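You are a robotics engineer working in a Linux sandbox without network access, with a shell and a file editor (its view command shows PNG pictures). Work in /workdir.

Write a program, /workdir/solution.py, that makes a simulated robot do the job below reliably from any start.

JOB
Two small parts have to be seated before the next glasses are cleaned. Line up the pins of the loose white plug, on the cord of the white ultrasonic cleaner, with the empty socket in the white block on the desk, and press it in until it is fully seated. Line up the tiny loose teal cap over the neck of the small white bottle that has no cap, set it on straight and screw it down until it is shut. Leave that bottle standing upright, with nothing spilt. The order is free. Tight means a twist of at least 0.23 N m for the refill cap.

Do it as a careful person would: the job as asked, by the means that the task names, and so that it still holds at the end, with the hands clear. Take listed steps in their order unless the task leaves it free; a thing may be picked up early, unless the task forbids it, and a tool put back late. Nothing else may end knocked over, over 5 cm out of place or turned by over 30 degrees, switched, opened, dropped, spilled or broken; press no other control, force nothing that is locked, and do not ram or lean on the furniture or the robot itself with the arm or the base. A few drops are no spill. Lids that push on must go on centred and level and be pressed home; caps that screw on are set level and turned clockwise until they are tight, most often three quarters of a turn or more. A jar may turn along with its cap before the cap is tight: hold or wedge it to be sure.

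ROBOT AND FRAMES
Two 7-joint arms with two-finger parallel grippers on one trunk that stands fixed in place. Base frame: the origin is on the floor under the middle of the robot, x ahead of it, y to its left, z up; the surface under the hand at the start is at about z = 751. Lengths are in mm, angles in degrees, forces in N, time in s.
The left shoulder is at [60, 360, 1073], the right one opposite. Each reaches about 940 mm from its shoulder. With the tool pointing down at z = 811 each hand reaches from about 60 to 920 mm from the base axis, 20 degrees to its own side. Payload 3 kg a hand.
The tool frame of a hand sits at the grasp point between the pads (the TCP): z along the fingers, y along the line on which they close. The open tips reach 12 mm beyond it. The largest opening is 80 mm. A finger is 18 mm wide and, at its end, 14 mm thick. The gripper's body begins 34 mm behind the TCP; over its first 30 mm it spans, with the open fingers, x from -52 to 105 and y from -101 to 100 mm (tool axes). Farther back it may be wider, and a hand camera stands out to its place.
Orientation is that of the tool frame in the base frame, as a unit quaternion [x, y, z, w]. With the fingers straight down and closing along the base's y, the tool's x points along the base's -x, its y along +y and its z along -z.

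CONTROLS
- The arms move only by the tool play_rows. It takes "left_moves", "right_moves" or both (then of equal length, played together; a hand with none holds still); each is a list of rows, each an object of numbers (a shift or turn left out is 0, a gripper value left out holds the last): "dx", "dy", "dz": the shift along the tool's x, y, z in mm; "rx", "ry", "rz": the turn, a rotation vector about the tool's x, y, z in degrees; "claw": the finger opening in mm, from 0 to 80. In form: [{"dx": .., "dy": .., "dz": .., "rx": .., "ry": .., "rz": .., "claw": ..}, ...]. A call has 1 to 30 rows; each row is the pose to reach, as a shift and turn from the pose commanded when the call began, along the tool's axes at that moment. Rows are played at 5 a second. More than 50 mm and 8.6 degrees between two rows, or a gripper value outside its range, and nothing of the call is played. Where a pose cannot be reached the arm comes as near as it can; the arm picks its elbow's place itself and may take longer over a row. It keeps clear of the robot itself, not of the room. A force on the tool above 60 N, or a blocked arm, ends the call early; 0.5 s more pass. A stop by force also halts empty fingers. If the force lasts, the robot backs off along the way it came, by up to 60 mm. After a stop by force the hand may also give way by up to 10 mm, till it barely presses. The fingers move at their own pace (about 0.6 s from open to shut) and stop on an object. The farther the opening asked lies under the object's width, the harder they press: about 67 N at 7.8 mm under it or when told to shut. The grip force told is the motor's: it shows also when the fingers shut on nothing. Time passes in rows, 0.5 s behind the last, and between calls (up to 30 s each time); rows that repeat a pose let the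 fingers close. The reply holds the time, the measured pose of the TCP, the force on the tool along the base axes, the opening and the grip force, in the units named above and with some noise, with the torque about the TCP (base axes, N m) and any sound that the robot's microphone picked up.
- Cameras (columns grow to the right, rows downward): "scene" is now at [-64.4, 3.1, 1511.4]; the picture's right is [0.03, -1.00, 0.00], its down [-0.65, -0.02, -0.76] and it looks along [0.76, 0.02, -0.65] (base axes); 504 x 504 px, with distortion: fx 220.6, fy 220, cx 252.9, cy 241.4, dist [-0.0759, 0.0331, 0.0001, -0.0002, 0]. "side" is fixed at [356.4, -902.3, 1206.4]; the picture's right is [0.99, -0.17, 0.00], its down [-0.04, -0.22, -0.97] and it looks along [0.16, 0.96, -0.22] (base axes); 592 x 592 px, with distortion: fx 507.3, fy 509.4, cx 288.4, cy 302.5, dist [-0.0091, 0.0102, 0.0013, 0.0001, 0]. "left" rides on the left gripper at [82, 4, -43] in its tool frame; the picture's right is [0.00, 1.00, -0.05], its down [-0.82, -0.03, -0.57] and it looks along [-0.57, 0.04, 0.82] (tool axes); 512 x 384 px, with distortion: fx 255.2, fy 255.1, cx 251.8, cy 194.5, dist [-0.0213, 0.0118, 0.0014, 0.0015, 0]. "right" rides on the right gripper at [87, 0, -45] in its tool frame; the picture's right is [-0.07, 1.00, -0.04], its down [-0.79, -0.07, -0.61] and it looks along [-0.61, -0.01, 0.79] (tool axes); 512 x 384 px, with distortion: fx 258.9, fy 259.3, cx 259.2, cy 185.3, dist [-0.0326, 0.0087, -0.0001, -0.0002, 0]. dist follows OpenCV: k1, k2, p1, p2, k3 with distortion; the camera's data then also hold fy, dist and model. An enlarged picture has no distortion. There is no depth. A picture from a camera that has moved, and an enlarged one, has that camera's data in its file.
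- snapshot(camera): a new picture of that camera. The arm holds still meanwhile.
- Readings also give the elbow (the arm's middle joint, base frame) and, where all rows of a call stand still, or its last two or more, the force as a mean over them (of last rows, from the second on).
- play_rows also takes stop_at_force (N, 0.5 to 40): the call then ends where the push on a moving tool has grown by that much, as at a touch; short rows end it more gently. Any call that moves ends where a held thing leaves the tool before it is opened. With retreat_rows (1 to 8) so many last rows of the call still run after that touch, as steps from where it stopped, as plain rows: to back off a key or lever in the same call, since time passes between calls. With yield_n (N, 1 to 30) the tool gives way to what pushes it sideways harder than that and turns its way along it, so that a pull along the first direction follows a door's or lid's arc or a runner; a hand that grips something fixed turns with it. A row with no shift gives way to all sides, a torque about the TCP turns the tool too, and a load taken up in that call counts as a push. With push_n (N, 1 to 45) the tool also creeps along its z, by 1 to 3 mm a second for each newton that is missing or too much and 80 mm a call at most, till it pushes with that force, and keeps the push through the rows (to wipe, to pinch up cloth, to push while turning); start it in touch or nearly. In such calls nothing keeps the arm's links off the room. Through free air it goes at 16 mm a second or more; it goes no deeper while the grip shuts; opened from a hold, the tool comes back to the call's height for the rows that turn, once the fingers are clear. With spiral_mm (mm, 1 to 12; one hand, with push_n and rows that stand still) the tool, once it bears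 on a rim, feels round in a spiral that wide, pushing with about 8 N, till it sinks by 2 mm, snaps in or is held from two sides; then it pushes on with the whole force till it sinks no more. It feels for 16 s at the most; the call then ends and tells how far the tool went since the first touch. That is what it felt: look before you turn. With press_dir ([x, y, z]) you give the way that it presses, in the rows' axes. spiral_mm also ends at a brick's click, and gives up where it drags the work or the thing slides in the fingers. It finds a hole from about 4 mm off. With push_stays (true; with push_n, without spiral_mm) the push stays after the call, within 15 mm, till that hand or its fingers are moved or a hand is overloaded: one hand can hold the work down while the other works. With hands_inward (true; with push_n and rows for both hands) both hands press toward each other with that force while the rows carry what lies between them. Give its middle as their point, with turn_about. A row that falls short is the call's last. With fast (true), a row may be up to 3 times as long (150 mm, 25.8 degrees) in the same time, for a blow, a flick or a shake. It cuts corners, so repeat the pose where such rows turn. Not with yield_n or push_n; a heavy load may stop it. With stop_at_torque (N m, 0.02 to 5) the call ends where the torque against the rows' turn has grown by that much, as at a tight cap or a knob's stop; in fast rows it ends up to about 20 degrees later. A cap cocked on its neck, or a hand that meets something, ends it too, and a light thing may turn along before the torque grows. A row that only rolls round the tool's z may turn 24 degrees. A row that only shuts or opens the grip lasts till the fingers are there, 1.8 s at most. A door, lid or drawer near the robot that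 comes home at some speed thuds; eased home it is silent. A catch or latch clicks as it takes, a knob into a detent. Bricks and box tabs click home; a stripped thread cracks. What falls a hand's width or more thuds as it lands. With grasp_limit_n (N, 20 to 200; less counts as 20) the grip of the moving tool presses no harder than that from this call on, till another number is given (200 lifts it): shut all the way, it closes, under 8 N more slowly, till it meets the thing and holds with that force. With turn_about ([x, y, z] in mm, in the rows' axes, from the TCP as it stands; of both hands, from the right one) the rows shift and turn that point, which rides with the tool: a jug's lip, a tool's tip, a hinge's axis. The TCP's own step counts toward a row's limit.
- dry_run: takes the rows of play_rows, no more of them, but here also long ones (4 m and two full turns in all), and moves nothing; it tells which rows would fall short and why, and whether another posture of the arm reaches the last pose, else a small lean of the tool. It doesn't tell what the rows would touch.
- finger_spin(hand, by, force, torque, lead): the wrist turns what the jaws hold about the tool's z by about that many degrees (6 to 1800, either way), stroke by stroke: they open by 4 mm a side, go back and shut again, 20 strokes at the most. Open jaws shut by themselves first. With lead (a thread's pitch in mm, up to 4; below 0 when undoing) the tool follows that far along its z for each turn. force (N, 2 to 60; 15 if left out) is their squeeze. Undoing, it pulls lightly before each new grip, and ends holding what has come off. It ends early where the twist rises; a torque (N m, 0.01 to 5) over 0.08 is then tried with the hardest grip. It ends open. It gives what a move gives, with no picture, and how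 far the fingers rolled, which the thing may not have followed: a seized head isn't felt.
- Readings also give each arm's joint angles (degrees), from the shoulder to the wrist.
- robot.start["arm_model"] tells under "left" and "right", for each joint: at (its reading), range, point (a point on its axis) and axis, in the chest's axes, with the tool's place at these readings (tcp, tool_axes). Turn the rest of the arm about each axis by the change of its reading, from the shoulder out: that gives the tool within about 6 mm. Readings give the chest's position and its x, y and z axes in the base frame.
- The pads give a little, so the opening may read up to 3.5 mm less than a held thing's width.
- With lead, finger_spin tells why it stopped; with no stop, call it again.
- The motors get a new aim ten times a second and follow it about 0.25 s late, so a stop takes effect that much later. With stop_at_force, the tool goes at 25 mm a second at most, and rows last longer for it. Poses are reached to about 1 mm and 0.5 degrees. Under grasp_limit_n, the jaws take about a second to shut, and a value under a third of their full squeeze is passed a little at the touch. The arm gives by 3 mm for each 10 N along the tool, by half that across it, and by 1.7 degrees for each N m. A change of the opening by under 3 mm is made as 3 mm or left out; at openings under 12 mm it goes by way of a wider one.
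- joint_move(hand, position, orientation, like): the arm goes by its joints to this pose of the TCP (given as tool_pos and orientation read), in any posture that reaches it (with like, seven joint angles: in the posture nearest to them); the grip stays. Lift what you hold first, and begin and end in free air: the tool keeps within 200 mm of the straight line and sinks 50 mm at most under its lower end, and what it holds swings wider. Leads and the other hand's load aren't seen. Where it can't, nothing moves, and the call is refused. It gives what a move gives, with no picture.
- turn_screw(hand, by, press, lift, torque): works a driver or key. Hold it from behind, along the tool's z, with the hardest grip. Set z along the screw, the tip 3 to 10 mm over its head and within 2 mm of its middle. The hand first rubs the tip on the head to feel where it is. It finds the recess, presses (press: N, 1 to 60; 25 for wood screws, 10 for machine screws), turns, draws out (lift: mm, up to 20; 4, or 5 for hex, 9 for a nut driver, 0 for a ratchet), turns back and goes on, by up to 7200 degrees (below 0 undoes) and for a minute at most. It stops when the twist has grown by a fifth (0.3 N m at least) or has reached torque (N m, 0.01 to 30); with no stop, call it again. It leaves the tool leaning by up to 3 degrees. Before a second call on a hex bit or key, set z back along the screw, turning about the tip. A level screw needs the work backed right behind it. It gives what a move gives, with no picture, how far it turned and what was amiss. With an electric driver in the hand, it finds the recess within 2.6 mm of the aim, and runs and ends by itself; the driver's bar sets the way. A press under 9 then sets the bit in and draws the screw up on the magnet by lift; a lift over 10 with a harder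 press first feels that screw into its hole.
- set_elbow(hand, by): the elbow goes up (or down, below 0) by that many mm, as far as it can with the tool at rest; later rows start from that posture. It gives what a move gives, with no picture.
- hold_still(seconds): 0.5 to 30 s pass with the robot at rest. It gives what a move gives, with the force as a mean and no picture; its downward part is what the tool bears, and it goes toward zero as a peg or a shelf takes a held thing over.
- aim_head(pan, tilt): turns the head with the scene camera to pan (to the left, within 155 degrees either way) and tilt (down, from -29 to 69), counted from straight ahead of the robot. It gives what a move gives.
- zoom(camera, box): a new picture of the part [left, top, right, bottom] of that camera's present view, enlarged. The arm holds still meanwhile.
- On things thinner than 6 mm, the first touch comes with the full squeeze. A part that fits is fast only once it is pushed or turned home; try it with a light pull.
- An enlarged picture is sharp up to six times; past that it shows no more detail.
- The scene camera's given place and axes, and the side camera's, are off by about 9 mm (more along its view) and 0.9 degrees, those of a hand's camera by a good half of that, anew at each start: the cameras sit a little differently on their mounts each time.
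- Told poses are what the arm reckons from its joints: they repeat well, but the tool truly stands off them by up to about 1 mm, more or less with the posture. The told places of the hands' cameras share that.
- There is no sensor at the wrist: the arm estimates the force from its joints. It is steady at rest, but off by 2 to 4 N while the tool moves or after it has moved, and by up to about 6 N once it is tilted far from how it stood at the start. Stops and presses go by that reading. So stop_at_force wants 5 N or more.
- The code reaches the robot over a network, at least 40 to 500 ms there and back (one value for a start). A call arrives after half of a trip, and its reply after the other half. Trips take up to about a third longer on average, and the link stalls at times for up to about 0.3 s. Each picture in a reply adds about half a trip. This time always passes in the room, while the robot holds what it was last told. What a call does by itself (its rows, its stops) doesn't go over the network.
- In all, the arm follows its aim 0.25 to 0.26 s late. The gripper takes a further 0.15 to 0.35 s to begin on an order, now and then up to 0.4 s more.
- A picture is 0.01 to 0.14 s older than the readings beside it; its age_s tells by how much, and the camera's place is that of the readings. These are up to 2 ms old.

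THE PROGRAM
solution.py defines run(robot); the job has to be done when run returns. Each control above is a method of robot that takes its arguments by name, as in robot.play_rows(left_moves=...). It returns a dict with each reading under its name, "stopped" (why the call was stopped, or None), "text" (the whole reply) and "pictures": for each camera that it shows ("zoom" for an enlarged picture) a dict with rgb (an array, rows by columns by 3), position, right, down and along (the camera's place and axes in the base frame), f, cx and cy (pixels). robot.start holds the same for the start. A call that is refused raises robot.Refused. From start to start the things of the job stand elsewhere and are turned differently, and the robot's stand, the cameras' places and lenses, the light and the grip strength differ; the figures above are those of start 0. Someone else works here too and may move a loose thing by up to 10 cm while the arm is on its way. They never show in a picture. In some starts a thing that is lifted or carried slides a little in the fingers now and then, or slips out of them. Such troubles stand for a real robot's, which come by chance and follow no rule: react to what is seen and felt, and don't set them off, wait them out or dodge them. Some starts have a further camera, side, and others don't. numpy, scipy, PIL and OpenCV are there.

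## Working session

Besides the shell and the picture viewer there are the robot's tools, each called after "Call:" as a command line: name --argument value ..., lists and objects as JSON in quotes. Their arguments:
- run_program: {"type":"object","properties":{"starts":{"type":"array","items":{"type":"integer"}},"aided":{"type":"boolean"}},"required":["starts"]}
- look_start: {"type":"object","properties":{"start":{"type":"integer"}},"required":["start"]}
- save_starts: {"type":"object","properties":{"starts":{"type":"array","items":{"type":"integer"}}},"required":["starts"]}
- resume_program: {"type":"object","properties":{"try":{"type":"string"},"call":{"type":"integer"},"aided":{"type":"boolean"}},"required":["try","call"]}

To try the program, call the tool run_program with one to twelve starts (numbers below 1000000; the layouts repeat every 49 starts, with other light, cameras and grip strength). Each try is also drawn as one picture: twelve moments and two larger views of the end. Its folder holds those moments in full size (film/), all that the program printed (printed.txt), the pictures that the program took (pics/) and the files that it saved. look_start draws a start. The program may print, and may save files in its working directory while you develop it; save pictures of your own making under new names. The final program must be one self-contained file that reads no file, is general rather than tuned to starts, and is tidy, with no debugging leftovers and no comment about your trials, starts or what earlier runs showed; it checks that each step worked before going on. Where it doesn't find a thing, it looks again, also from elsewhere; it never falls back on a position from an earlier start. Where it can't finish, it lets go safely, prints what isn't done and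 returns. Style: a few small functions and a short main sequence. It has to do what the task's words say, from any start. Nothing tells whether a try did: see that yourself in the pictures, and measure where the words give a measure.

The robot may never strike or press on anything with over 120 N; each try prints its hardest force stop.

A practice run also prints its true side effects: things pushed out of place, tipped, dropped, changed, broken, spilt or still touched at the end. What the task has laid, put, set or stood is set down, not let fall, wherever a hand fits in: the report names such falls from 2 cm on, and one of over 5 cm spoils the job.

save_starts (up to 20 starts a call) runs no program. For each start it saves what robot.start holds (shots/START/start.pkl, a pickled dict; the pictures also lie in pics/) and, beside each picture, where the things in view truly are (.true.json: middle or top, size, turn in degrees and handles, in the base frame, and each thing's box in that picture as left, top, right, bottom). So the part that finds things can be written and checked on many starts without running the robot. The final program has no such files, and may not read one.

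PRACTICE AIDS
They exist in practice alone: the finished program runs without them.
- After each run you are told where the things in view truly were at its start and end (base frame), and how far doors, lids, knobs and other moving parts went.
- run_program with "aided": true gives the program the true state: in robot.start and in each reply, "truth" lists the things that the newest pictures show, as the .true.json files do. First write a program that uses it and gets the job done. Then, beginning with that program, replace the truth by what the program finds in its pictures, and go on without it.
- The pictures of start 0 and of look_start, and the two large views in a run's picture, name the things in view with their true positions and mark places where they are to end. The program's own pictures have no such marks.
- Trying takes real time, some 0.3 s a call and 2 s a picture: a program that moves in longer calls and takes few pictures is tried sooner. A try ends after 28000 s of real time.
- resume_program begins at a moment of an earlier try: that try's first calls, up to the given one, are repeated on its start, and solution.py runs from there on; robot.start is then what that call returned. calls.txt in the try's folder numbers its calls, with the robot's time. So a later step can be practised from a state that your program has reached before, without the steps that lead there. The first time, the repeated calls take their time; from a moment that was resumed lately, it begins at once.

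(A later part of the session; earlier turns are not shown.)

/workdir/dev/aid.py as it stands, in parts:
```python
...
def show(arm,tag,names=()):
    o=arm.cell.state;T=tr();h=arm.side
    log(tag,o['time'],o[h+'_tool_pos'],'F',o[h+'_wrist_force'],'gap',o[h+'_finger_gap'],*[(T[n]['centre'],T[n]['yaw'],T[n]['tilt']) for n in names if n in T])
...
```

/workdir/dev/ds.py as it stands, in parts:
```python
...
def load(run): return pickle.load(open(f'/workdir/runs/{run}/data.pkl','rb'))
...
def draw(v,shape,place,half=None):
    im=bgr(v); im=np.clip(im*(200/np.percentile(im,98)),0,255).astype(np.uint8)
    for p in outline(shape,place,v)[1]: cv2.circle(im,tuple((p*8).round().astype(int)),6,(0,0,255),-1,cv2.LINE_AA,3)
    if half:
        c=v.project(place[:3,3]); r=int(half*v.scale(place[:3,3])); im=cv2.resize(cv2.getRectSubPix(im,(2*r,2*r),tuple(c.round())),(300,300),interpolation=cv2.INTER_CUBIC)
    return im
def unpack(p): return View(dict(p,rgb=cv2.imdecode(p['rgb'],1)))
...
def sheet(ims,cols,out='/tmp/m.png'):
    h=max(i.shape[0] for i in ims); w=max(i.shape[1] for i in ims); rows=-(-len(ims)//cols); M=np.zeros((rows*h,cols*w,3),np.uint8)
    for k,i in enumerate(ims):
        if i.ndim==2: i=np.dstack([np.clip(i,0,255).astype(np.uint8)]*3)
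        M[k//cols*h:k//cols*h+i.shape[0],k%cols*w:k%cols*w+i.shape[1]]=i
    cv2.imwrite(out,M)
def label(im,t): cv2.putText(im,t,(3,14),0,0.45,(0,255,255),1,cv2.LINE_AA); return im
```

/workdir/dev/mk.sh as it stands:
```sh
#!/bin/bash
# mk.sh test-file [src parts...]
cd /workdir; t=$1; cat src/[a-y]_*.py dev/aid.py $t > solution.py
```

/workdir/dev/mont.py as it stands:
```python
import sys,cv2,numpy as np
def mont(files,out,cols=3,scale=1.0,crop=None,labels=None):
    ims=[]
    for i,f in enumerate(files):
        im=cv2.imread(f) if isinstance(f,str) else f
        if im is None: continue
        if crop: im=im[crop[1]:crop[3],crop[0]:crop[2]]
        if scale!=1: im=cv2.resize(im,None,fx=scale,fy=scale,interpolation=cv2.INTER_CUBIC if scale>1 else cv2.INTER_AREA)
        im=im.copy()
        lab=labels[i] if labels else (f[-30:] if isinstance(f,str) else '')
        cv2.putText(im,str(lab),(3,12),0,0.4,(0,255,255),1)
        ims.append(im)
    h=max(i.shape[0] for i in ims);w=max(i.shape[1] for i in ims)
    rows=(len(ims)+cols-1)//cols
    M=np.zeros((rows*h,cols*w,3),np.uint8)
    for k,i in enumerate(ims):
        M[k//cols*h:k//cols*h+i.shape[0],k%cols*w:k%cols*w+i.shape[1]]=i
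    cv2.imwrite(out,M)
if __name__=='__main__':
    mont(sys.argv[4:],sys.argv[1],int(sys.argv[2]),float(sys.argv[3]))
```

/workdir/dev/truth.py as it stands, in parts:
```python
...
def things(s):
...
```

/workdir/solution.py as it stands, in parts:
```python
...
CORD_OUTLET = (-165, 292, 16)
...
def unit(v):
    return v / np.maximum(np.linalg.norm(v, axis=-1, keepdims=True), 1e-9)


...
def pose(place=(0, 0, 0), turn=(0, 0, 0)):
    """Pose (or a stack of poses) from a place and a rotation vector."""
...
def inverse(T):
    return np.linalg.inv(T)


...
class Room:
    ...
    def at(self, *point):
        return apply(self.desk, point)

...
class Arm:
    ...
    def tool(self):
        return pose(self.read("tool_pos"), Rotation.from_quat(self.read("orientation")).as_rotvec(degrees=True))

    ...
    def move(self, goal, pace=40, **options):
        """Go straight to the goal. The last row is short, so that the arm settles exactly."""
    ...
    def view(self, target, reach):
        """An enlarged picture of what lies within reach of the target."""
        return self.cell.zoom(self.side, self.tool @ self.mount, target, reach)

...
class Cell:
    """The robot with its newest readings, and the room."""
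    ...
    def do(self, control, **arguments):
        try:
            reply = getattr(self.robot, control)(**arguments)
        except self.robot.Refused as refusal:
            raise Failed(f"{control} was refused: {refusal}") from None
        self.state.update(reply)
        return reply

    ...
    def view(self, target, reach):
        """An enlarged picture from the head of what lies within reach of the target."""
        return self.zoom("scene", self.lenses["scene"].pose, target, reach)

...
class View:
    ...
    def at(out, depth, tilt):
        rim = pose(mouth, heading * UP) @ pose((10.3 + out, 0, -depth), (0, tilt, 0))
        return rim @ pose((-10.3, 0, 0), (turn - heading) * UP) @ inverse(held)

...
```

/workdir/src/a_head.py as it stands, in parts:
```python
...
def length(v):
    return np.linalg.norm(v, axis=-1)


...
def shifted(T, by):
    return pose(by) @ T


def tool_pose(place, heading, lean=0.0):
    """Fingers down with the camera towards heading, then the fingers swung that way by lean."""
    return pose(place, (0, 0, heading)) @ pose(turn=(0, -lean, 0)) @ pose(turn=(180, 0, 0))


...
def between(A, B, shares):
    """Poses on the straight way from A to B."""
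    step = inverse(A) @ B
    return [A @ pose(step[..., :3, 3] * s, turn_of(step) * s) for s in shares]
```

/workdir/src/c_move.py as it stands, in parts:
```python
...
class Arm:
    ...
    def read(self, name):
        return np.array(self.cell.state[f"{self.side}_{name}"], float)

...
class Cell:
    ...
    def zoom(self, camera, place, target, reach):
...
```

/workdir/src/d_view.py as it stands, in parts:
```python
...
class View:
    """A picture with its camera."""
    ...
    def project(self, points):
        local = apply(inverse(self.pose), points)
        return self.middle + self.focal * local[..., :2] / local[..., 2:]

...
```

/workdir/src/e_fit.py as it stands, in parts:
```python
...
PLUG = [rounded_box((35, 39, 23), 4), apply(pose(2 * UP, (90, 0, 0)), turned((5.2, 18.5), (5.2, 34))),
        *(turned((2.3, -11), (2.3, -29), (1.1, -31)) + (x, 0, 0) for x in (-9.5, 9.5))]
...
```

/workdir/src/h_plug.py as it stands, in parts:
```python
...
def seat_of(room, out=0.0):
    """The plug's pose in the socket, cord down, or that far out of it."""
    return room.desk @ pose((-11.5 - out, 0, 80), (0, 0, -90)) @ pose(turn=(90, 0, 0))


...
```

```bash
cd /workdir && cat > /tmp/c.py <<'EOF'
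exec(open('/workdir/dev/ds.py').read())
D=load('030_start3')
print([t['centre'] for t in D['truth']['ultrasonic cleaner']][-25:])
print([t['centre'] for t in D['truth']['ultrasonic cleaner cord']][-25:])
ims=[]
for e in D['ins']:
    v=unpack(e['view']); ims.append(label(draw(v,PLUG,e['tool']@e['held']),e['tag']))
import glob
ims+= [cv2.imread(f) for f in sorted(glob.glob('runs/030_start0/pics/*zoom.png'))[-1:]]
ims+= [cv2.imread(f) for f in sorted(glob.glob('runs/030_start0/pics/*zoom.png'))[-8:-1:2]][:3]
sheet([cv2.resize(i,None,fx=.85,fy=.85) for i in ims],3)
EOF
python /tmp/c.py; tail -8 runs/030_start0/long.txt | cut -c1-250
```

```text
[[640.0, 261.0, 790.0], [640.0, 261.0, 790.0], [640.0, 261.0, 790.0], [640.0, 261.0, 790.0], [640.0, 261.0, 790.0], [640.0, 261.0, 790.0], [640.0, 261.0, 790.0], [640.0, 261.0, 790.0], [640.0, 261.0, 790.0], [640.0, 261.0, 790.0], [640.0, 261.0, 790.0], [640.0, 261.0, 790.0], [650.0, 237.0, 790.0], [651.0, 236.0, 790.0], [651.0, 234.0, 790.0], [654.0, 230.0, 790.0], [654.0, 230.0, 790.0], [654.0, 230.0, 790.0], [654.0, 230.0, 790.0], [654.0, 230.0, 790.0], [658.0, 222.0, 790.0], [660.0, 220.0, 790.0], [660.0, 220.0, 790.0], [660.0, 220.0, 790.0], [660.0, 220.0, 790.0]]
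[[662.0, 7.0, 773.0], [662.0, 7.0, 773.0], [662.0, 7.0, 773.0], [662.0, 7.0, 773.0], [662.0, 7.0, 773.0], [662.0, 7.0, 773.0], [663.0, 8.0, 783.0], [704.0, 2.0, 798.0], [685.0, 0.0, 787.0], [676.0, 8.0, 779.0], [747.0, -28.0, 769.0], [748.0, -28.0, 769.0], [748.0, -29.0, 770.0], [762.0, -30.0, 768.0], [761.0, -30.0, 769.0], [761.0, -30.0, 769.0], [762.0, -30.0, 768.0], [762.0, -30.0, 768.0], [776.0, -32.0, 768.0], [779.0, -33.0, 769.0], [780.0, -33.0, 769.0], [781.0, -33.0, 769.0], [781.0, -33.0, 769.0], [781.0, -33.0, 769.0], [781.0, -33.0, 769.0]]
   #91 play_ r 117.2 [603.7, -21.7, 788.8] F [3.0, -3.4, 8.1] Tz -0.07 0.03 gap 60.0 0.0 [ 40.  54. -27.  93.  82.  84.  35.] {'stop_at_force': 12} 
   #92 play_ r 118.0 [603.3, -21.2, 788.8] F [3.8, -3.8, 12.1] Tz -0.09 0.08 gap 60.0 0.1 [ 41.  54. -28.  93.  83.  85.  35.]  
   #93 play_ r 119.1 [603.7, -19.7, 788.9] F [5.2, -3.3, 17.2] Tz -0.08 0.26 gap 60.0 0.1 [ 40.  55. -28.  92.  83.  86.  36.]  
   #94 play_ r 120.3 [602.2, -20.3, 787.5] F [4.7, -3.9, 17.8] Tz -0.08 -0.01 gap 60.1 0.9 [ 40.  55. -28.  93.  83.  85.  35.]  
   #95 play_ r 121.5 [602.7, -20.3, 787.4] F [5.4, -5.5, 19.9] Tz -0.08 0.07 gap 60.1 0.9 [ 40.  55. -28.  92.  82.  85.  36.]  
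   #96 play_ r 123.0 [597.6, -16.9, 779.3] F [1.7, -1.2, 3.1] Tz -0.08 0.22 gap 0.0 45.8 [ 40.  56. -27.  92.  82.  85.  37.]  
#96 take_plug FAILED the fingers missed what they should take
failed the fingers missed what they should take
```

View /tmp/m.png

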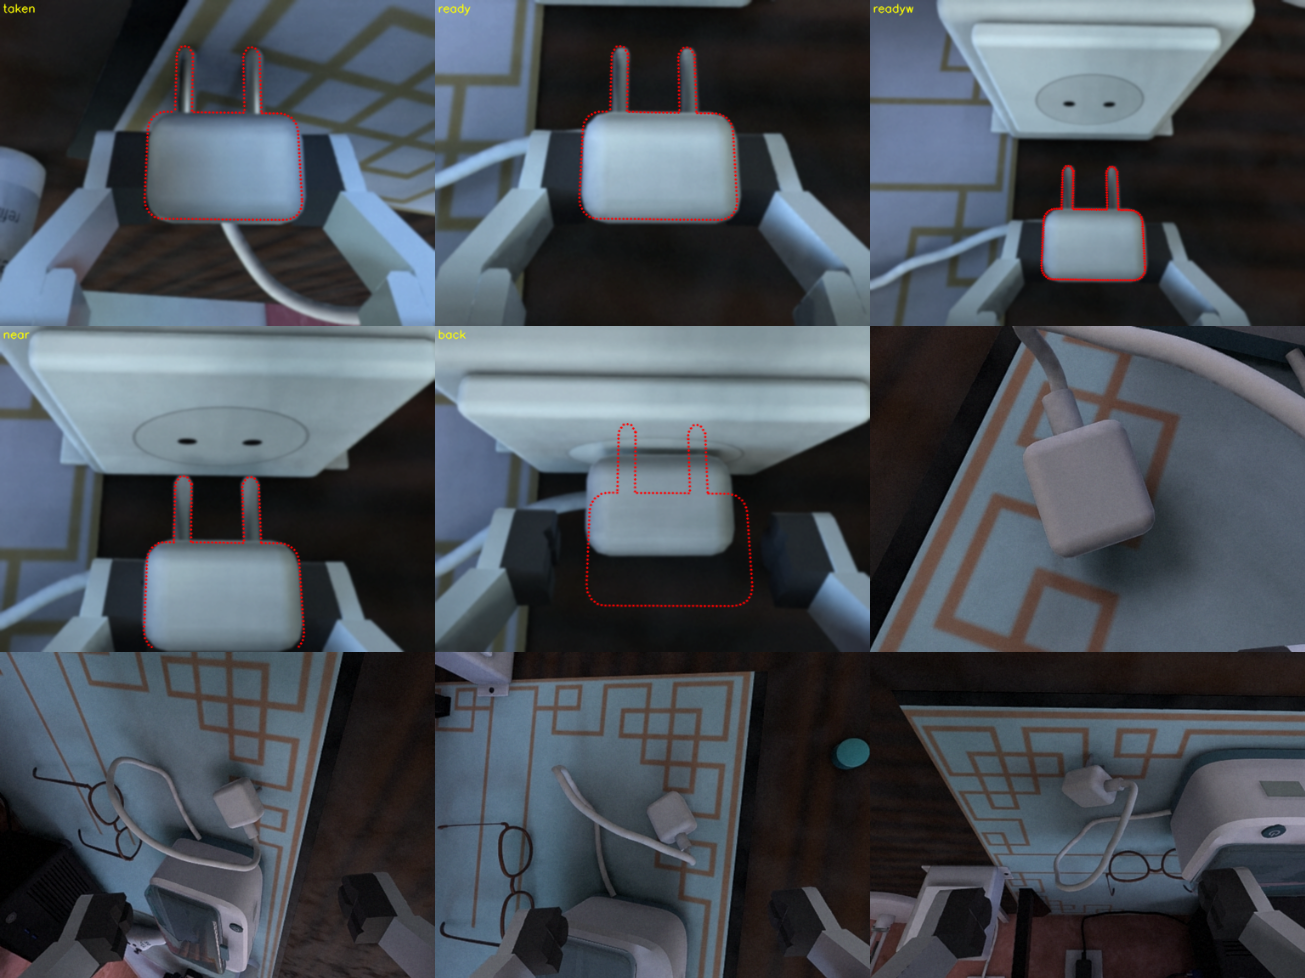

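```bash
cd /workdir && tail -3 runs/030_start3/calls.txt | cut -c1-200; grep -n "" runs/030_start3/calls.txt | sed -n '112,126p' | cut -c1-120; cat > dev/t4.py <<'EOF'
def run(robot):
    S=pickle.load(open('/workdir/shots/3/start.pkl','rb')) if 0 else None
    print(robot.start.keys())
    o=robot.snapshot(camera='scene'); v=View(o['pictures']['scene'])
    u=v.project(np.array([770,-40,780.]))
    robot.zoom(camera='scene',box=[int(u[0]-42),int(u[1]-42),int(u[0]+42),int(u[1]+42)])
    T=tool_pose((620,-430,900),250,-35)
    o=robot.joint_move(hand='right',position=T[:3,3].tolist(),orientation=Rotation.from_matrix(T[:3,:3]).as_quat().tolist())
    v=View(robot.snapshot(camera='right')['pictures']['right'])
    u=v.project(np.array([780,-100,790.]))
    robot.zoom(camera='right',box=[int(u[0]-80),int(u[1]-60),int(u[0]+80),int(u[1]+60)])
EOF
dev/mk.sh dev/t4.py
```

```text
132 168.9 s play_rows
133 170.0 s play_rows
134 170.1 s zoom
112:112 139.9 s play_rows
113:113 141.1 s play_rows
114:114 142.7 s play_rows
115:115 142.8 s zoom
116:116 144.0 s play_rows
117:117 146.2 s play_rows
118:118 148.5 s play_rows
119:119 150.9 s play_rows
120:120 153.9 s play_rows
121:121 153.9 s zoom
122:122 154.1 s zoom
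123:123 155.5 s play_rows
124:124 156.7 s play_rows
125:125 157.8 s play_rows
126:126 159.0 s play_rows
```

Call:
resume_program --try "030_start3" --call 127

```text
start 3: the program ran to its end; ended at 163 s after 5 calls; force stops 0; side effects: bath plug is still touched; picture: runs/031_start3/film.png
truly, at the start (base frame, mm): ultrasonic cleaner plug middle [569.0, -2.0, 768.0], turned 23.0 degrees; socket middle [849.0, -127.0, 827.0], turned -88.0 degrees; refill bottle middle [513.0, -113.0, 799.0], turned -179.0 degrees; cleaner start button middle [591.0, 200.0, 831.0], slid to -0.0 (shut 0.0, open 2.0); cleaner lid middle [651.0, 262.0, 840.0], turned to -0.0 degrees (shut 0.0, open 98.0); ultrasonic cleaner middle [640.0, 261.0, 790.0], turned -88.0 degrees; keyboard middle [866.0, 224.0, 1036.0], turned -88.0 degrees; ultrasonic cleaner cord middle [662.0, 7.0, 773.0]; refill cap middle [452.0, -20.0, 755.0], turned -102.0 degrees; reading glasses middle [788.0, 166.0, 771.0], turned -80.0 degrees
truly, at the end (base frame, mm): ultrasonic cleaner plug middle [806.0, -128.0, 826.0], turned -88.0 degrees; socket middle [849.0, -127.0, 827.0], turned -88.0 degrees; refill bottle middle [513.0, -113.0, 799.0], turned -179.0 degrees; ultrasonic cleaner cord middle [762.0, -30.0, 769.0]; reading glasses left temple middle [885.0, 117.0, 770.0], turned to 0.0 degrees (shut 84.0, open 0.0); reading glasses middle [788.0, 166.0, 771.0], turned -80.0 degrees; desk lamp middle [974.0, -319.0, 975.0], turned -108.0 degrees; desk lamp cord middle [1126.0, -170.0, 783.0]; cleaner start button middle [606.0, 167.0, 831.0], slid to -0.0 (shut 0.0, open 2.0); computer mouse middle [1031.0, 29.0, 1042.0], turned -92.0 degrees; desk lamp switch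 middle [1027.0, -386.0, 769.0], slid to -0.0 (shut 0.0, open 2.0); refill cap middle [452.0, -20.0, 755.0], turned -102.0 degrees; desk lamp plug middle [1156.0, -138.0, 909.0], turned -88.0 degrees; cleaner lid middle [665.0, 230.0, 840.0], turned to -0.0 degrees (shut 0.0, open 98.0); reading glasses right temple middle [863.0, 245.0, 770.0], turned to 0.0 degrees (shut 88.0, open 0.0); ultrasonic cleaner middle [654.0, 230.0, 790.0], turned -87.0 degrees
truly, parts that move: cleaner start button slides from 0 (shut) to 2 (open) mm: -0 at the start, -0 to -0 on the way, -0 at the end; cleaner lid turns from 0 (shut) to 98 (open) degrees: -0 at the start, -0 to -0 on the way, -0 at the end; reading glasses left temple turns from 84 (shut) to 0 (open) degrees: 0 at the start, 0 to 0 on the way, 0 at the end; desk lamp switch slides from 0 (shut) to 2 (open) mm: -0 at the start, -0 to -0 on the way, -0 at the end; reading glasses right temple turns from 88 (shut) to 0 (open) degrees: 0 at the start, 0 to 0 on the way, 0 at the end; monitor power button slides from 0 (shut) to 2 (open) mm: -0 at the start, -0 to -0 on the way, -0 at the end; computer power button slides from 0 (shut) to 2 (open) mm: -0 at the start, -0 to -0 on the way, -0 at the end; top pedestal drawer slides from 0 (shut) to 455 (open) mm: 0 at the start, 0 to 0 on the way, 0 at the end
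dict_keys(['stopped', 'text', 'time', 'left_tool_pos', 'left_orientation', 'left_wrist_force', 'left_ft_torque', 'left_finger_gap', 'left_grasp_force', 'left_joint angles', 'left_elbow', 'right_tool_pos', 'right_orientation', 'right_wrist_force', 'right_ft_torque', 'right_finger_gap', 'right_grasp_force', 'right_joint angles', 'right_elbow', 'chest position', 'chest axes', 'head pan, tilt', '1.91 times; it has an f, cx and cy of its own', 'pictures', 'arm_model'])
```

```bash
cd /workdir && ls runs/031_start3/pics/*.png | tail -5; python dev/mont.py /tmp/m.png 3 0.9 $(ls runs/031_start3/pics/*.png | tail -3) $(ls runs/030_start3/pics/*zoom.png | tail -13 | head -7 | sed -n '1p;3p;7p')
```

```text
runs/031_start3/pics/151_zoom.png
runs/031_start3/pics/152_scene.png
runs/031_start3/pics/153_zoom.png
runs/031_start3/pics/155_right.png
runs/031_start3/pics/156_zoom.png
```

View /tmp/m.png

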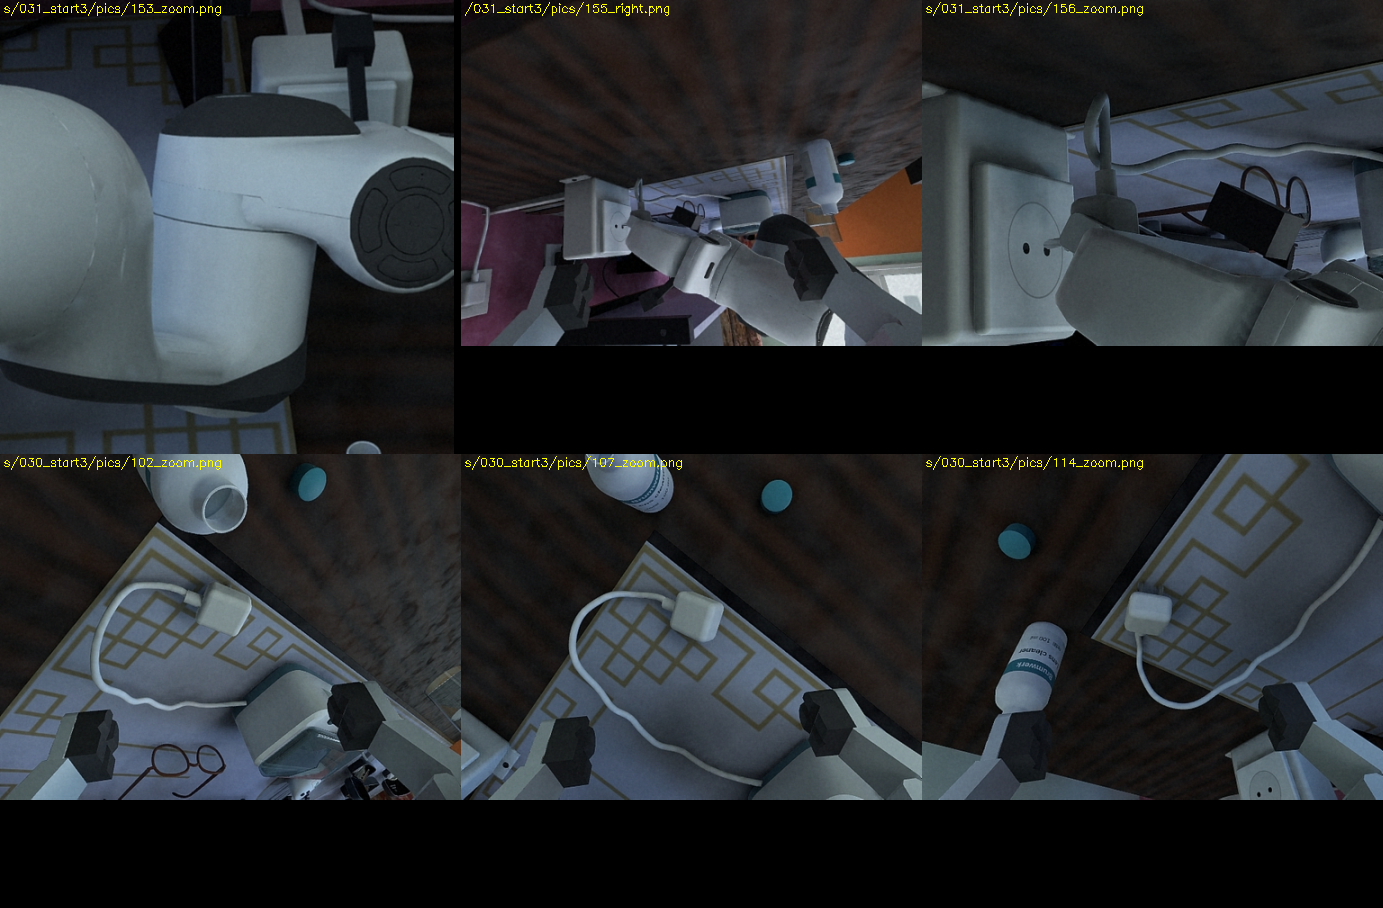

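```bash
cd /workdir && cat dev/layout.py dev/truth.py; ls shots | wc -l; python - <<'EOF'
import sys; sys.path.insert(0,'dev')
from truth import things
import numpy as np
rows=[]
for k in range(49):
    T=things(k); S=T['socket']; p=T['ultrasonic cleaner plug']; a=np.radians(S['yaw']+90)
    R=np.array([[np.cos(a),np.sin(a)],[-np.sin(a),np.cos(a)]])
    loc=lambda c:(R@(np.array(c[:2])-S['centre'][:2])+[11,0]).round().astype(int).tolist()+[int(c[2]-S['centre'][2]+80)]
    c=T.get('ultrasonic cleaner cord')
    rows.append(((p['yaw']-S['yaw']-90-90)%360,k,loc(p['centre']),p['tilt'],c and loc(c['centre']),c and c.get('size')))
for r in sorted(rows,key=lambda r:r[0]): print(*r)
EOF
```

```text
import sys; sys.path.insert(0,'dev')
from truth import *
import numpy as np, cv2, json, glob
def frame(S):
    a=np.radians(S['yaw']+90); R=np.array([[np.cos(a),-np.sin(a),0],[np.sin(a),np.cos(a),0],[0,0,1]])
    return np.array(S['centre']),R
if __name__=='__main__':
    im=np.full((1000,1300,3),255,np.uint8)
    def px(p): return (int(1000-p[1]),int(300-p[0]))
    acc={}
    for s in range(49):
        T=things(s); o,R=frame(T['socket'])
        for f in glob.glob(f'runs/006_start{s}/truth.json'):
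            for l in json.load(open(f)):
                for t in l:
                    if t['name']!='refill cap': T.setdefault(t['name'],t)
        for n,t in T.items():
            p=R.T@(np.array(t['centre'])-o)
            acc.setdefault(n,[]).append(np.r_[p,t.get('yaw',0)-T['socket']['yaw']-90])
            col={'ultrasonic cleaner plug':(0,0,255),'refill bottle':(255,0,0),'refill cap':(0,160,0)}.get(n,(120,120,120))
            if 'cord' in n: continue
            cv2.circle(im,px(p),4,col,-1)
            if n in('ultrasonic cleaner plug','refill bottle'): cv2.putText(im,str(s),px(p),0,0.4,col,1)
            if n=='ultrasonic cleaner plug':
                a=np.radians(t['yaw']-T['socket']['yaw']-90-90)
                cv2.line(im,px(p),px(p+25*np.array([np.cos(a),np.sin(a),0])),col,1)
        cv2.circle(im,px(R.T@(np.array([300,0,0])-o)),2,(0,0,0),-1)
    for n,a in acc.items():
        a=np.array(a); print(n,len(a),a.min(0).round(),a.max(0).round())
        cv2.putText(im,n,px(a.mean(0)[:3]+[15,0,0]),0,0.4,(0,0,0),1)
    cv2.imwrite('/tmp/a.png',im)
import json,glob,pickle
def things(s):
    out={}
    for f in glob.glob(f'/workdir/shots/{s}/pics/*.true.json'):
        for t in json.load(open(f))['things']:
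            n=t['name']
            if n=='refill cap' and t['centre'][2]>800: n='other cap'
            if n in out and out[n]['centre']!=t['centre']: n=n+'2'
            out[n]=t
    return out
if __name__=='__main__':
    names=set()
    for s in range(60):
        T=things(s); names|=set(T)
        def f(n):
            t=T.get(n)
            if not t: return 'None'
            return '%s %s y%d t%d'%([int(x) for x in t['centre']],[int(x) for x in t['size']],t['yaw'],t['tilt'])
        print(s,'P',f('ultrasonic cleaner plug'),'S',f('socket'),'B',f('refill bottle'),'C',f('refill cap'))
    print(names)
    for s in range(60):
        T=things(s)
        print(s,'U',f('ultrasonic cleaner'),'K',f('keyboard'),'O',f('other cap'), T.get('ultrasonic cleaner cord',{}).get('top_z'))
60
8.0 47 [-262, 177, 23] 3 [-174, 178, 30] None
11.0 14 [-239, 186, 23] 1 None None
12.0 17 [-211, 177, 23] 46 [-151, 164, 32] None
23.0 35 [-194, 203, 22] 17 [-128, 200, 24] None
25.0 26 [-66, 144, 21] 30 None None
30.0 19 [-50, 107, 21] 29 [-83, 157, 8] None
35.0 27 [-210, 208, 22] 8 [-144, 205, 41] None
35.0 31 [-130, 217, 21] 27 None None
43.0 34 [-4, 179, 21] 29 None None
46.0 29 [-249, 105, 23] 1 None None
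54.0 10 [-133, 112, 23] 47 None None
73.0 20 [-228, 136, 23] 14 [-165, 180, 38] None
73.0 22 [-178, 199, 21] 25 [-121, 234, 30] None
75.0 24 [-208, 238, 19] 35 None None
82.0 4 [-114, 144, 21] 29 None None
92.0 30 [-186, 126, 22] 14 None None
102.0 44 [-20, 139, 22] 19 [-115, 191, 60] None
119.0 9 [-229, 66, 21] 33 None None
123.0 32 [-258, 236, 17] 45 [-199, 226, 67] None
127.0 0 [-223, 203, 22] 18 [-164, 212, 53] None
129.0 39 [-192, 197, 18] 45 None None
155.0 33 [42, 190, 23] 13 [-95, 214, 62] None
162.0 37 [-222, 182, 21] 28 [-211, 206, 39] None
168.0 15 [-66, 187, 23] 1 None None
199.0 16 [-44, 116, 24] 37 [-168, 159, 24] None
210.0 43 [-220, 88, 23] 1 [-193, 136, 28] None
214.0 2 [17, 112, 21] 25 None None
218.0 36 [-233, 179, 19] 70 [-188, 159, 23] None
223.0 7 [5, 128, 21] 25 None None
230.0 13 [-161, 166, 21] 28 [-158, 163, 30] None
230.0 23 [-66, 110, 21] 25 None None
234.0 18 [-149, 91, 22] 18 None None
242.0 28 [-115, 178, 21] 25 None None
279.0 21 [-77, 76, 20] 29 None None
282.0 25 [-196, 135, 23] 48 None None
289.0 42 [-135, 184, 22] 17 [-154, 155, 16] None
291.0 3 [-264, 135, 21] 25 [-171, 140, 26] None
291.0 12 [-238, 193, 22] 23 None None
309.0 8 [-18, 145, 20] 27 None None
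314.0 41 [-233, 176, 23] 4 None None
326.0 6 [-143, 199, 21] 26 [-143, 168, 12] None
333.0 5 [-200, 161, 22] 13 None None
333.0 38 [-197, 143, 21] 28 [-168, 151, 10] None
333.0 46 [-65, 133, 21] 28 [-96, 148, 13] None
337.0 45 [20, 148, 21] 29 None None
346.0 40 [-277, 174, 23] 1 None None
349.0 11 [-99, 211, 21] 27 [-98, 180, 13] None
350.0 48 [-232, 174, 23] 0 None None
352.0 1 [17, 209, 21] 28 None None
```

```bash
cd /workdir && cat >> dev/aid.py <<'EOF'
def resumed(robot,desk,corr):
    class R:
        start=dict(robot.start); Refused=robot.Refused
        def __getattr__(s,n): return getattr(robot,n)
    R.start['pictures']={}
    for c in ('scene','left','right'):
        o=robot.snapshot(camera=c); p=dict(R.start['pictures'],**o['pictures']); R.start.update(o); R.start['pictures']=p
    cell=Cell(R()); cell.room.desk=np.array(desk); cell.corrections={k:np.array(v) for k,v in corr.items()}
    return cell
EOF
cat > dev/mkr.sh <<'EOF'
#!/bin/bash
# mkr.sh test-file run-folder
cd /workdir; dev/mk.sh $1
python - $2 >> solution.py <<'PY'
import sys,pickle
D=pickle.load(open(f'/workdir/runs/{sys.argv[1]}/data.pkl','rb'))
print('DESK=',D['desk'].tolist()); print('CORR=',{k:v.tolist() for k,v in D['corr'].items()})
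PY
EOF
chmod +x dev/mkr.sh
cat > dev/t4.py <<'EOF'
def run(robot):
    cell=resumed(robot,DESK,CORR); room=cell.room; arm=cell.left
    held=pose((0,0,7),(-107.91,-107.91,32.99))
    T=tool_pose(room.at(-230,-330,130),250,-35)
    cell.do('joint_move',hand='right',position=T[:3,3].tolist(),orientation=Rotation.from_matrix(T[:3,:3]).as_quat().tolist())
    N=['ultrasonic cleaner']
    def shot(tag):
        cell.right.view((arm.tool[:3,3]*2+room.at(*CORD_OUTLET))/3,110); show(arm,tag,N)
    shot('start')
    # sleeve towards the outlet, pins forward and down
    u=unit(np.array([0.15,-1,0.45]))
    for d in (220,260,300,320,340,360,380,400):
        y=unit(np.array([0.15,-1,0.6])); z=unit(np.cross(np.cross(y,(-1,0,0.3)),y)); P=np.eye(4); P[:3,:3]=np.array([np.cross(y,z),y,z]).T; P[:3,3]=CORD_OUTLET+u*d
        arm.move(room.desk@P@inverse(held),12); shot('d%d'%d)
EOF
dev/mkr.sh dev/t4.py 030_start3
```

```text
(no output)
```

Call:
resume_program --try "030_start3" --call 119 --aided true

```text
start 3: the program ran to its end; ended at 166 s after 21 calls; force stops 0; side effects: bath plug is still touched; picture: runs/032_start3/film.png
truly, at the start (base frame, mm): ultrasonic cleaner plug middle [569.0, -2.0, 768.0], turned 23.0 degrees; socket middle [849.0, -127.0, 827.0], turned -88.0 degrees; refill bottle middle [513.0, -113.0, 799.0], turned -179.0 degrees; cleaner start button middle [591.0, 200.0, 831.0], slid to -0.0 (shut 0.0, open 2.0); cleaner lid middle [651.0, 262.0, 840.0], turned to -0.0 degrees (shut 0.0, open 98.0); ultrasonic cleaner middle [640.0, 261.0, 790.0], turned -88.0 degrees; keyboard middle [866.0, 224.0, 1036.0], turned -88.0 degrees; ultrasonic cleaner cord middle [662.0, 7.0, 773.0]; refill cap middle [452.0, -20.0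, 755.0], turned -102.0 degrees; reading glasses middle [788.0, 166.0, 771.0], turned -80.0 degrees
truly, at the end (base frame, mm): ultrasonic cleaner plug middle [729.0, -162.0, 906.0], turned -113.0 degrees; socket middle [849.0, -127.0, 827.0], turned -88.0 degrees; refill bottle middle [513.0, -113.0, 799.0], turned -179.0 degrees; ultrasonic cleaner cord middle [699.0, -5.0, 815.0]; refill cap middle [452.0, -20.0, 755.0], turned -102.0 degrees; desk lamp middle [974.0, -319.0, 975.0], turned -108.0 degrees; reading glasses left temple middle [885.0, 117.0, 770.0], turned to 0.0 degrees (shut 84.0, open 0.0); reading glasses middle [788.0, 166.0, 771.0], turned -80.0 degrees; computer mouse middle [1031.0, 29.0, 1042.0], turned -92.0 degrees; cleaner start button middle [591.0, 200.0, 831.0], slid to -0.0 (shut 0.0, open 2.0); desk lamp cord middle [1126.0, -170.0, 783.0]; desk lamp plug middle [1156.0, -138.0, 909.0], turned -88.0 degrees; keyboard middle [866.0, 224.0, 1036.0], turned -88.0 degrees; cleaner lid middle [651.0, 262.0, 840.0], turned to -0.0 degrees (shut 0.0, open 98.0)
truly, parts that move: cleaner start button slides from 0 (shut) to 2 (open) mm: -0 at the start, -0 to -0 on the way, -0 at the end; cleaner lid turns from 0 (shut) to 98 (open) degrees: -0 at the start, -0 to -0 on the way, -0 at the end; reading glasses left temple turns from 84 (shut) to 0 (open) degrees: 0 at the start, 0 to 0 on the way, 0 at the end; desk lamp switch slides from 0 (shut) to 2 (open) mm: -0 at the start, -0 to -0 on the way, -0 at the end; reading glasses right temple turns from 88 (shut) to 0 (open) degrees: 0 at the start, 0 to 0 on the way, 0 at the end; monitor power button slides from 0 (shut) to 2 (open) mm: -0 at the start, -0 to -0 on the way, -0 at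 the end; computer power button slides from 0 (shut) to 2 (open) mm: -0 at the start, -0 to -0 on the way, -0 at the end; top pedestal drawer slides from 0 (shut) to 455 (open) mm: 0 at the start, 0 to 0 on the way, 0 at the end
```

```bash
cd /workdir && cut -c1-200 runs/032_start3/log.txt; python dev/mont.py /tmp/m.png 3 0.8 $(ls runs/032_start3/pics/*zoom.png | tail -9)
```

```text
start 154.1 [645.2, -43.9, 837.6] F [-1.5, 1.0, 0.9] gap 36.1 ([640.0, 261.0, 790.0], -88.0, 0)
d220 156.6 [695.4, -42.7, 856.0] F [-3.6, -0.8, -2.6] gap 36.1 ([640.0, 261.0, 790.0], -88.0, 0)
d260 158.3 [701.9, -77.0, 873.2] F [-4.2, 0.3, -0.6] gap 36.1 ([640.0, 261.0, 790.0], -88.0, 0)
d300 159.9 [708.2, -114.2, 888.4] F [-3.0, 0.0, -2.3] gap 36.1 ([640.0, 261.0, 790.0], -88.0, 0)
d320 161.4 [712.2, -132.5, 898.6] F [-1.6, 0.3, -1.2] gap 36.1 ([640.0, 261.0, 790.0], -88.0, 0)
d340 162.7 [714.6, -149.6, 904.3] F [-2.3, 1.2, -2.6] gap 36.1 ([640.0, 261.0, 790.0], -88.0, 0)
   #13 play_ l 164.2 [715.5, -164.3, 911.2] F [-2.7, -0.4, -2.1] Tz 0.26 0.08 gap 36.1 42.4 [  53.   82.  -15.   23.  -45.   75. -155.]  ['left hand out of reach, approached as far as the arm can: row
d360 164.2 [715.5, -164.3, 911.2] F [-2.7, -0.4, -2.1] gap 36.1 ([640.0, 261.0, 790.0], -88.0, 0)
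   #15 play_ l 165.1 [715.9, -164.4, 911.5] F [-1.7, 1.0, -1.6] Tz 0.12 0.09 gap 36.1 42.4 [  54.   79.  -17.   27.  -44.   74. -154.]  ['left hand out of reach, approached as far as the arm can: row 
d380 165.1 [715.9, -164.4, 911.5] F [-1.7, 1.0, -1.6] gap 36.1 ([640.0, 261.0, 790.0], -88.0, 0)
   #17 play_ l 166.0 [716.0, -164.4, 912.5] F [-2.0, 1.2, -1.0] Tz 0.1 0.09 gap 36.1 42.1 [  54.   79.  -18.   27.  -43.   73. -154.]  ['left hand out of reach, approached as far as the arm can: row 1
d400 166.0 [716.0, -164.4, 912.5] F [-2.0, 1.2, -1.0] gap 36.1 ([640.0, 261.0, 790.0], -88.0, 0)
```

View /tmp/m.png

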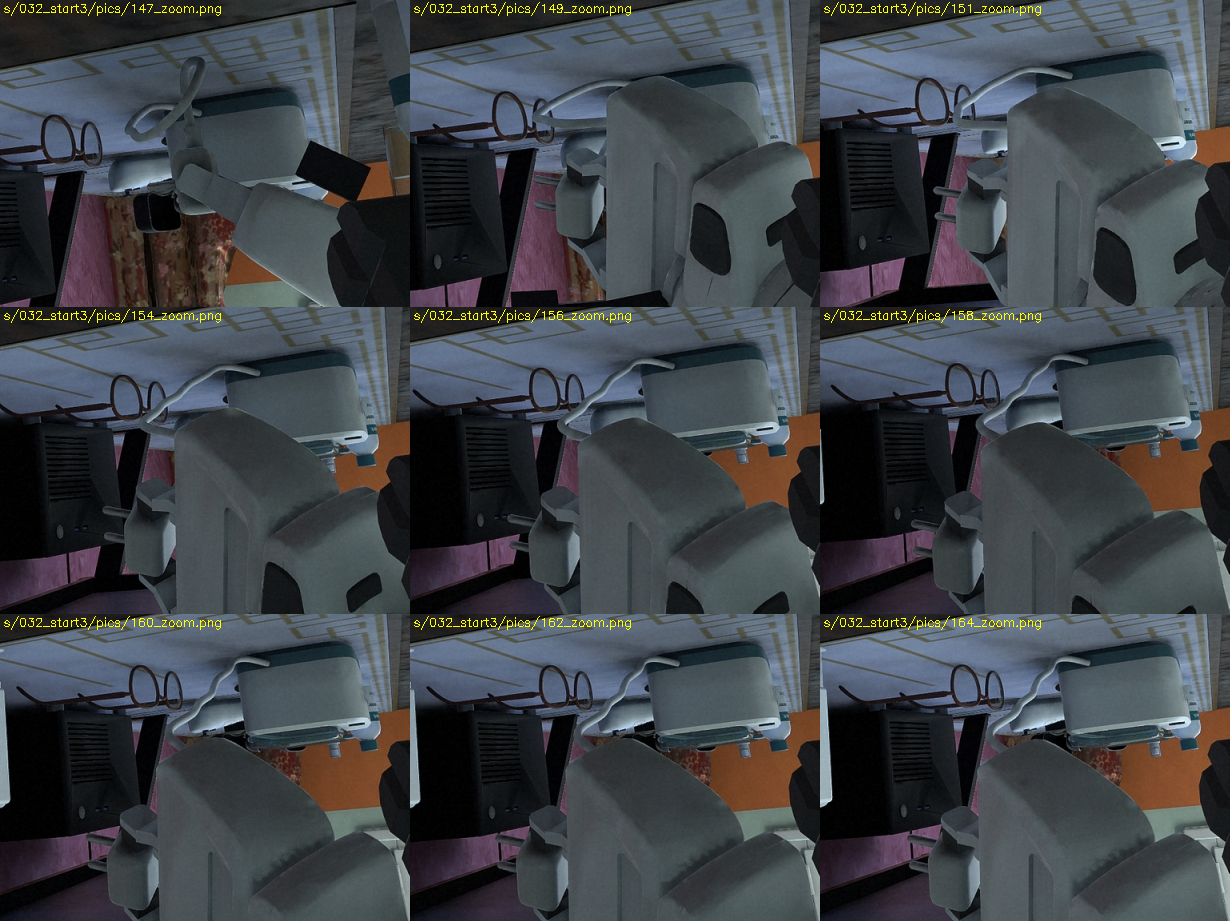

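```bash
cd /workdir && cat > dev/t4.py <<'EOF'
def run(robot):
    cell=resumed(robot,DESK,CORR); room=cell.room; arm=cell.left
    held=pose((0,0,7),(-107.91,-107.91,32.99))
    T=tool_pose(room.at(-60,-330,130),280,-35)
    cell.do('joint_move',hand='right',position=T[:3,3].tolist(),orientation=Rotation.from_matrix(T[:3,:3]).as_quat().tolist())
    N=['ultrasonic cleaner']
    def shot(tag):
        cell.right.view((arm.tool[:3,3]*2+room.at(*CORD_OUTLET))/3,110); show(arm,tag,N)
    shot('start')
    u=unit(np.array([0.15,-1,0.45]))
    y=unit(np.array([0.15,-1,0.6])); z=unit(np.cross(np.cross(y,(-1,0,0.3)),y)); P=np.eye(4); P[:3,:3]=np.array([np.cross(y,z),y,z]).T
    P[:3,3]=CORD_OUTLET+u*220
    for G in between(arm.tool,room.desk@P@inverse(held),(.5,1)): arm.move(G,12); shot('a')
    P[:3,3]=CORD_OUTLET+u*320
    arm.move(room.desk@P@inverse(held),12); shot('b')
    for G in between(arm.tool,seat_of(room,50)@inverse(held),(.25,.5,.75,1)): arm.move(G,12); shot('c')
    arm.move(seat_of(room,25)@inverse(held),12); shot('d')
EOF
dev/mkr.sh dev/t4.py 030_start3
```

```text
(no output)
```

Call:
resume_program --try "030_start3" --call 119 --aided true

```text
start 3: the program ran to its end; ended at 168 s after 21 calls; force stops 0; side effects: bath plug is still touched; picture: runs/033_start3/film.png
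truly, at the start (base frame, mm): ultrasonic cleaner plug middle [569.0, -2.0, 768.0], turned 23.0 degrees; socket middle [849.0, -127.0, 827.0], turned -88.0 degrees; refill bottle middle [513.0, -113.0, 799.0], turned -179.0 degrees; cleaner start button middle [591.0, 200.0, 831.0], slid to -0.0 (shut 0.0, open 2.0); cleaner lid middle [651.0, 262.0, 840.0], turned to -0.0 degrees (shut 0.0, open 98.0); ultrasonic cleaner middle [640.0, 261.0, 790.0], turned -88.0 degrees; keyboard middle [866.0, 224.0, 1036.0], turned -88.0 degrees; ultrasonic cleaner cord middle [662.0, 7.0, 773.0]; refill cap middle [452.0, -20.0, 755.0], turned -102.0 degrees; reading glasses middle [788.0, 166.0, 771.0], turned -80.0 degrees
truly, at the end (base frame, mm): ultrasonic cleaner plug middle [811.0, -128.0, 827.0], turned -88.0 degrees; socket middle [849.0, -127.0, 827.0], turned -88.0 degrees; refill bottle middle [513.0, -113.0, 799.0], turned -179.0 degrees; ultrasonic cleaner cord middle [746.0, -3.0, 759.0]; desk lamp middle [974.0, -319.0, 975.0], turned -108.0 degrees; reading glasses left temple middle [885.0, 117.0, 770.0], turned to 0.0 degrees (shut 84.0, open 0.0); reading glasses middle [788.0, 166.0, 771.0], turned -80.0 degrees; desk lamp cord middle [1126.0, -170.0, 783.0]; computer mouse middle [1031.0, 29.0, 1042.0], turned -92.0 degrees; desk lamp plug middle [1156.0, -138.0, 909.0], turned -88.0 degrees; refill cap middle [452.0, -20.0, 755.0], turned -102.0 degrees; reading glasses right temple middle [863.0, 245.0, 770.0], turned to 0.0 degrees (shut 88.0, open 0.0); cleaner start button middle [591.0, 200.0, 831.0], slid to -0.0 (shut 0.0, open 2.0); computer plug middle [1149.0, 77.0, 859.0], turned -88.0 degrees; keyboard middle [866.0, 224.0, 1036.0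], turned -88.0 degrees; cleaner lid middle [651.0, 262.0, 840.0], turned to -0.0 degrees (shut 0.0, open 98.0)
truly, parts that move: cleaner start button slides from 0 (shut) to 2 (open) mm: -0 at the start, -0 to -0 on the way, -0 at the end; cleaner lid turns from 0 (shut) to 98 (open) degrees: -0 at the start, -0 to -0 on the way, -0 at the end; top pedestal drawer slides from 0 (shut) to 455 (open) mm: 0 at the start, 0 to 0 on the way, 0 at the end; reading glasses right temple turns from 88 (shut) to 0 (open) degrees: 0 at the start, 0 to 0 on the way, 0 at the end; reading glasses left temple turns from 84 (shut) to 0 (open) degrees: 0 at the start, 0 to 0 on the way, 0 at the end; desk lamp switch slides from 0 (shut) to 2 (open) mm: -0 at the start, -0 to -0 on the way, -0 at the end
```

```bash
cd /workdir && cut -c1-200 runs/033_start3/log.txt; python dev/mont.py /tmp/m.png 3 0.8 $(ls runs/033_start3/pics/*zoom.png | tail -9)
```

```text
start 154.8 [645.4, -43.8, 837.5] F [-0.8, 0.0, 1.9] gap 36.1 ([640.0, 261.0, 790.0], -88.0, 0)
a 156.5 [670.2, -43.3, 847.3] F [-3.2, 0.6, -2.4] gap 36.1 ([640.0, 261.0, 790.0], -88.0, 0)
a 158.2 [695.2, -41.6, 856.3] F [-3.8, 0.1, -0.2] gap 36.1 ([640.0, 261.0, 790.0], -88.0, 0)
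b 160.9 [711.6, -132.7, 896.5] F [-0.9, 0.5, -0.9] gap 36.1 ([640.0, 261.0, 790.0], -88.0, 0)
c 162.2 [727.3, -131.8, 880.8] F [-1.9, 1.0, -0.6] gap 36.1 ([640.0, 261.0, 790.0], -88.0, 0)
c 163.5 [741.0, -130.3, 863.8] F [-3.5, 1.1, 1.0] gap 36.1 ([640.0, 261.0, 790.0], -88.0, 0)
c 164.7 [755.5, -131.6, 847.6] F [-2.8, 1.5, 1.2] gap 36.1 ([640.0, 261.0, 790.0], -88.0, 0)
c 166.0 [771.4, -129.7, 831.5] F [-3.8, 3.4, 2.3] gap 36.1 ([640.0, 261.0, 790.0], -88.0, 0)
d 167.5 [796.1, -128.1, 830.7] F [-3.2, 2.7, 1.0] gap 36.1 ([640.0, 261.0, 790.0], -88.0, 0)
```

View /tmp/m.png

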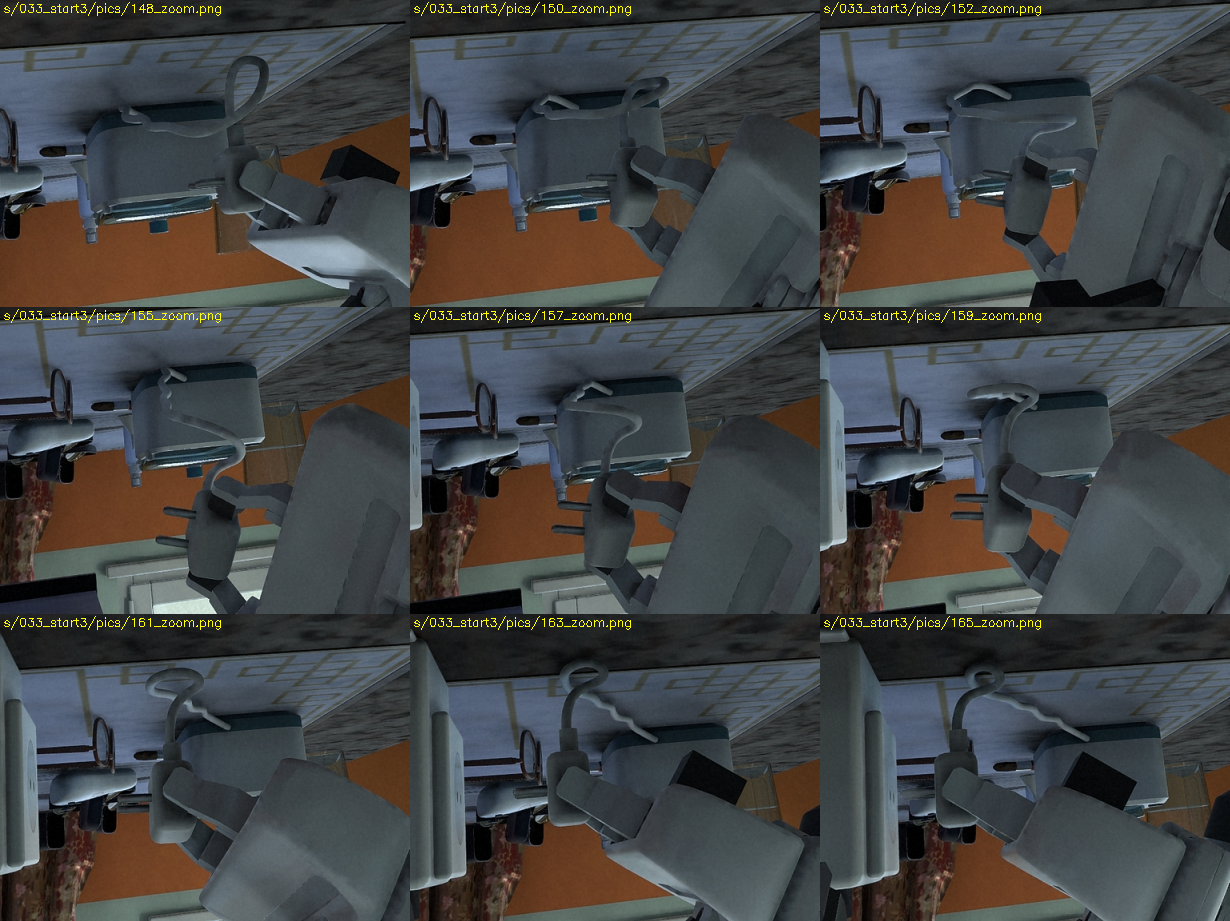

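```bash
cd /workdir && cat > dev/t4.py <<'EOF'
def run(robot):
    cell=resumed(robot,DESK,CORR); room=cell.room; arm=cell.left
    held=pose((0,0,7),(-107.91,-107.91,32.99))
    T=tool_pose(room.at(-60,-380,150),280,-40)
    cell.do('joint_move',hand='right',position=T[:3,3].tolist(),orientation=Rotation.from_matrix(T[:3,:3]).as_quat().tolist())
    N=['ultrasonic cleaner']
    def shot(tag):
        cell.right.view((arm.tool[:3,3]*1.3+room.at(*CORD_OUTLET))/2.3,190); show(arm,tag,N)
    R=seat_of(room,50)
    def go(p): arm.move(shifted(R,room.at(*p)-R[:3,3])@inverse(held),12); shot('%s %d'%(p,length(np.subtract(p,CORD_OUTLET))))
    for p in ((-195,110,190),(-200,130,260),(-200,130,290),(-200,130,320),(-150,30,220),(-61,0,80),(-36,0,80),(-180,30,250),(-200,130,350),(-200,130,370),(-200,130,390),(-200,130,410)): go(p)
EOF
dev/mkr.sh dev/t4.py 030_start3
```

```text
(no output)
```

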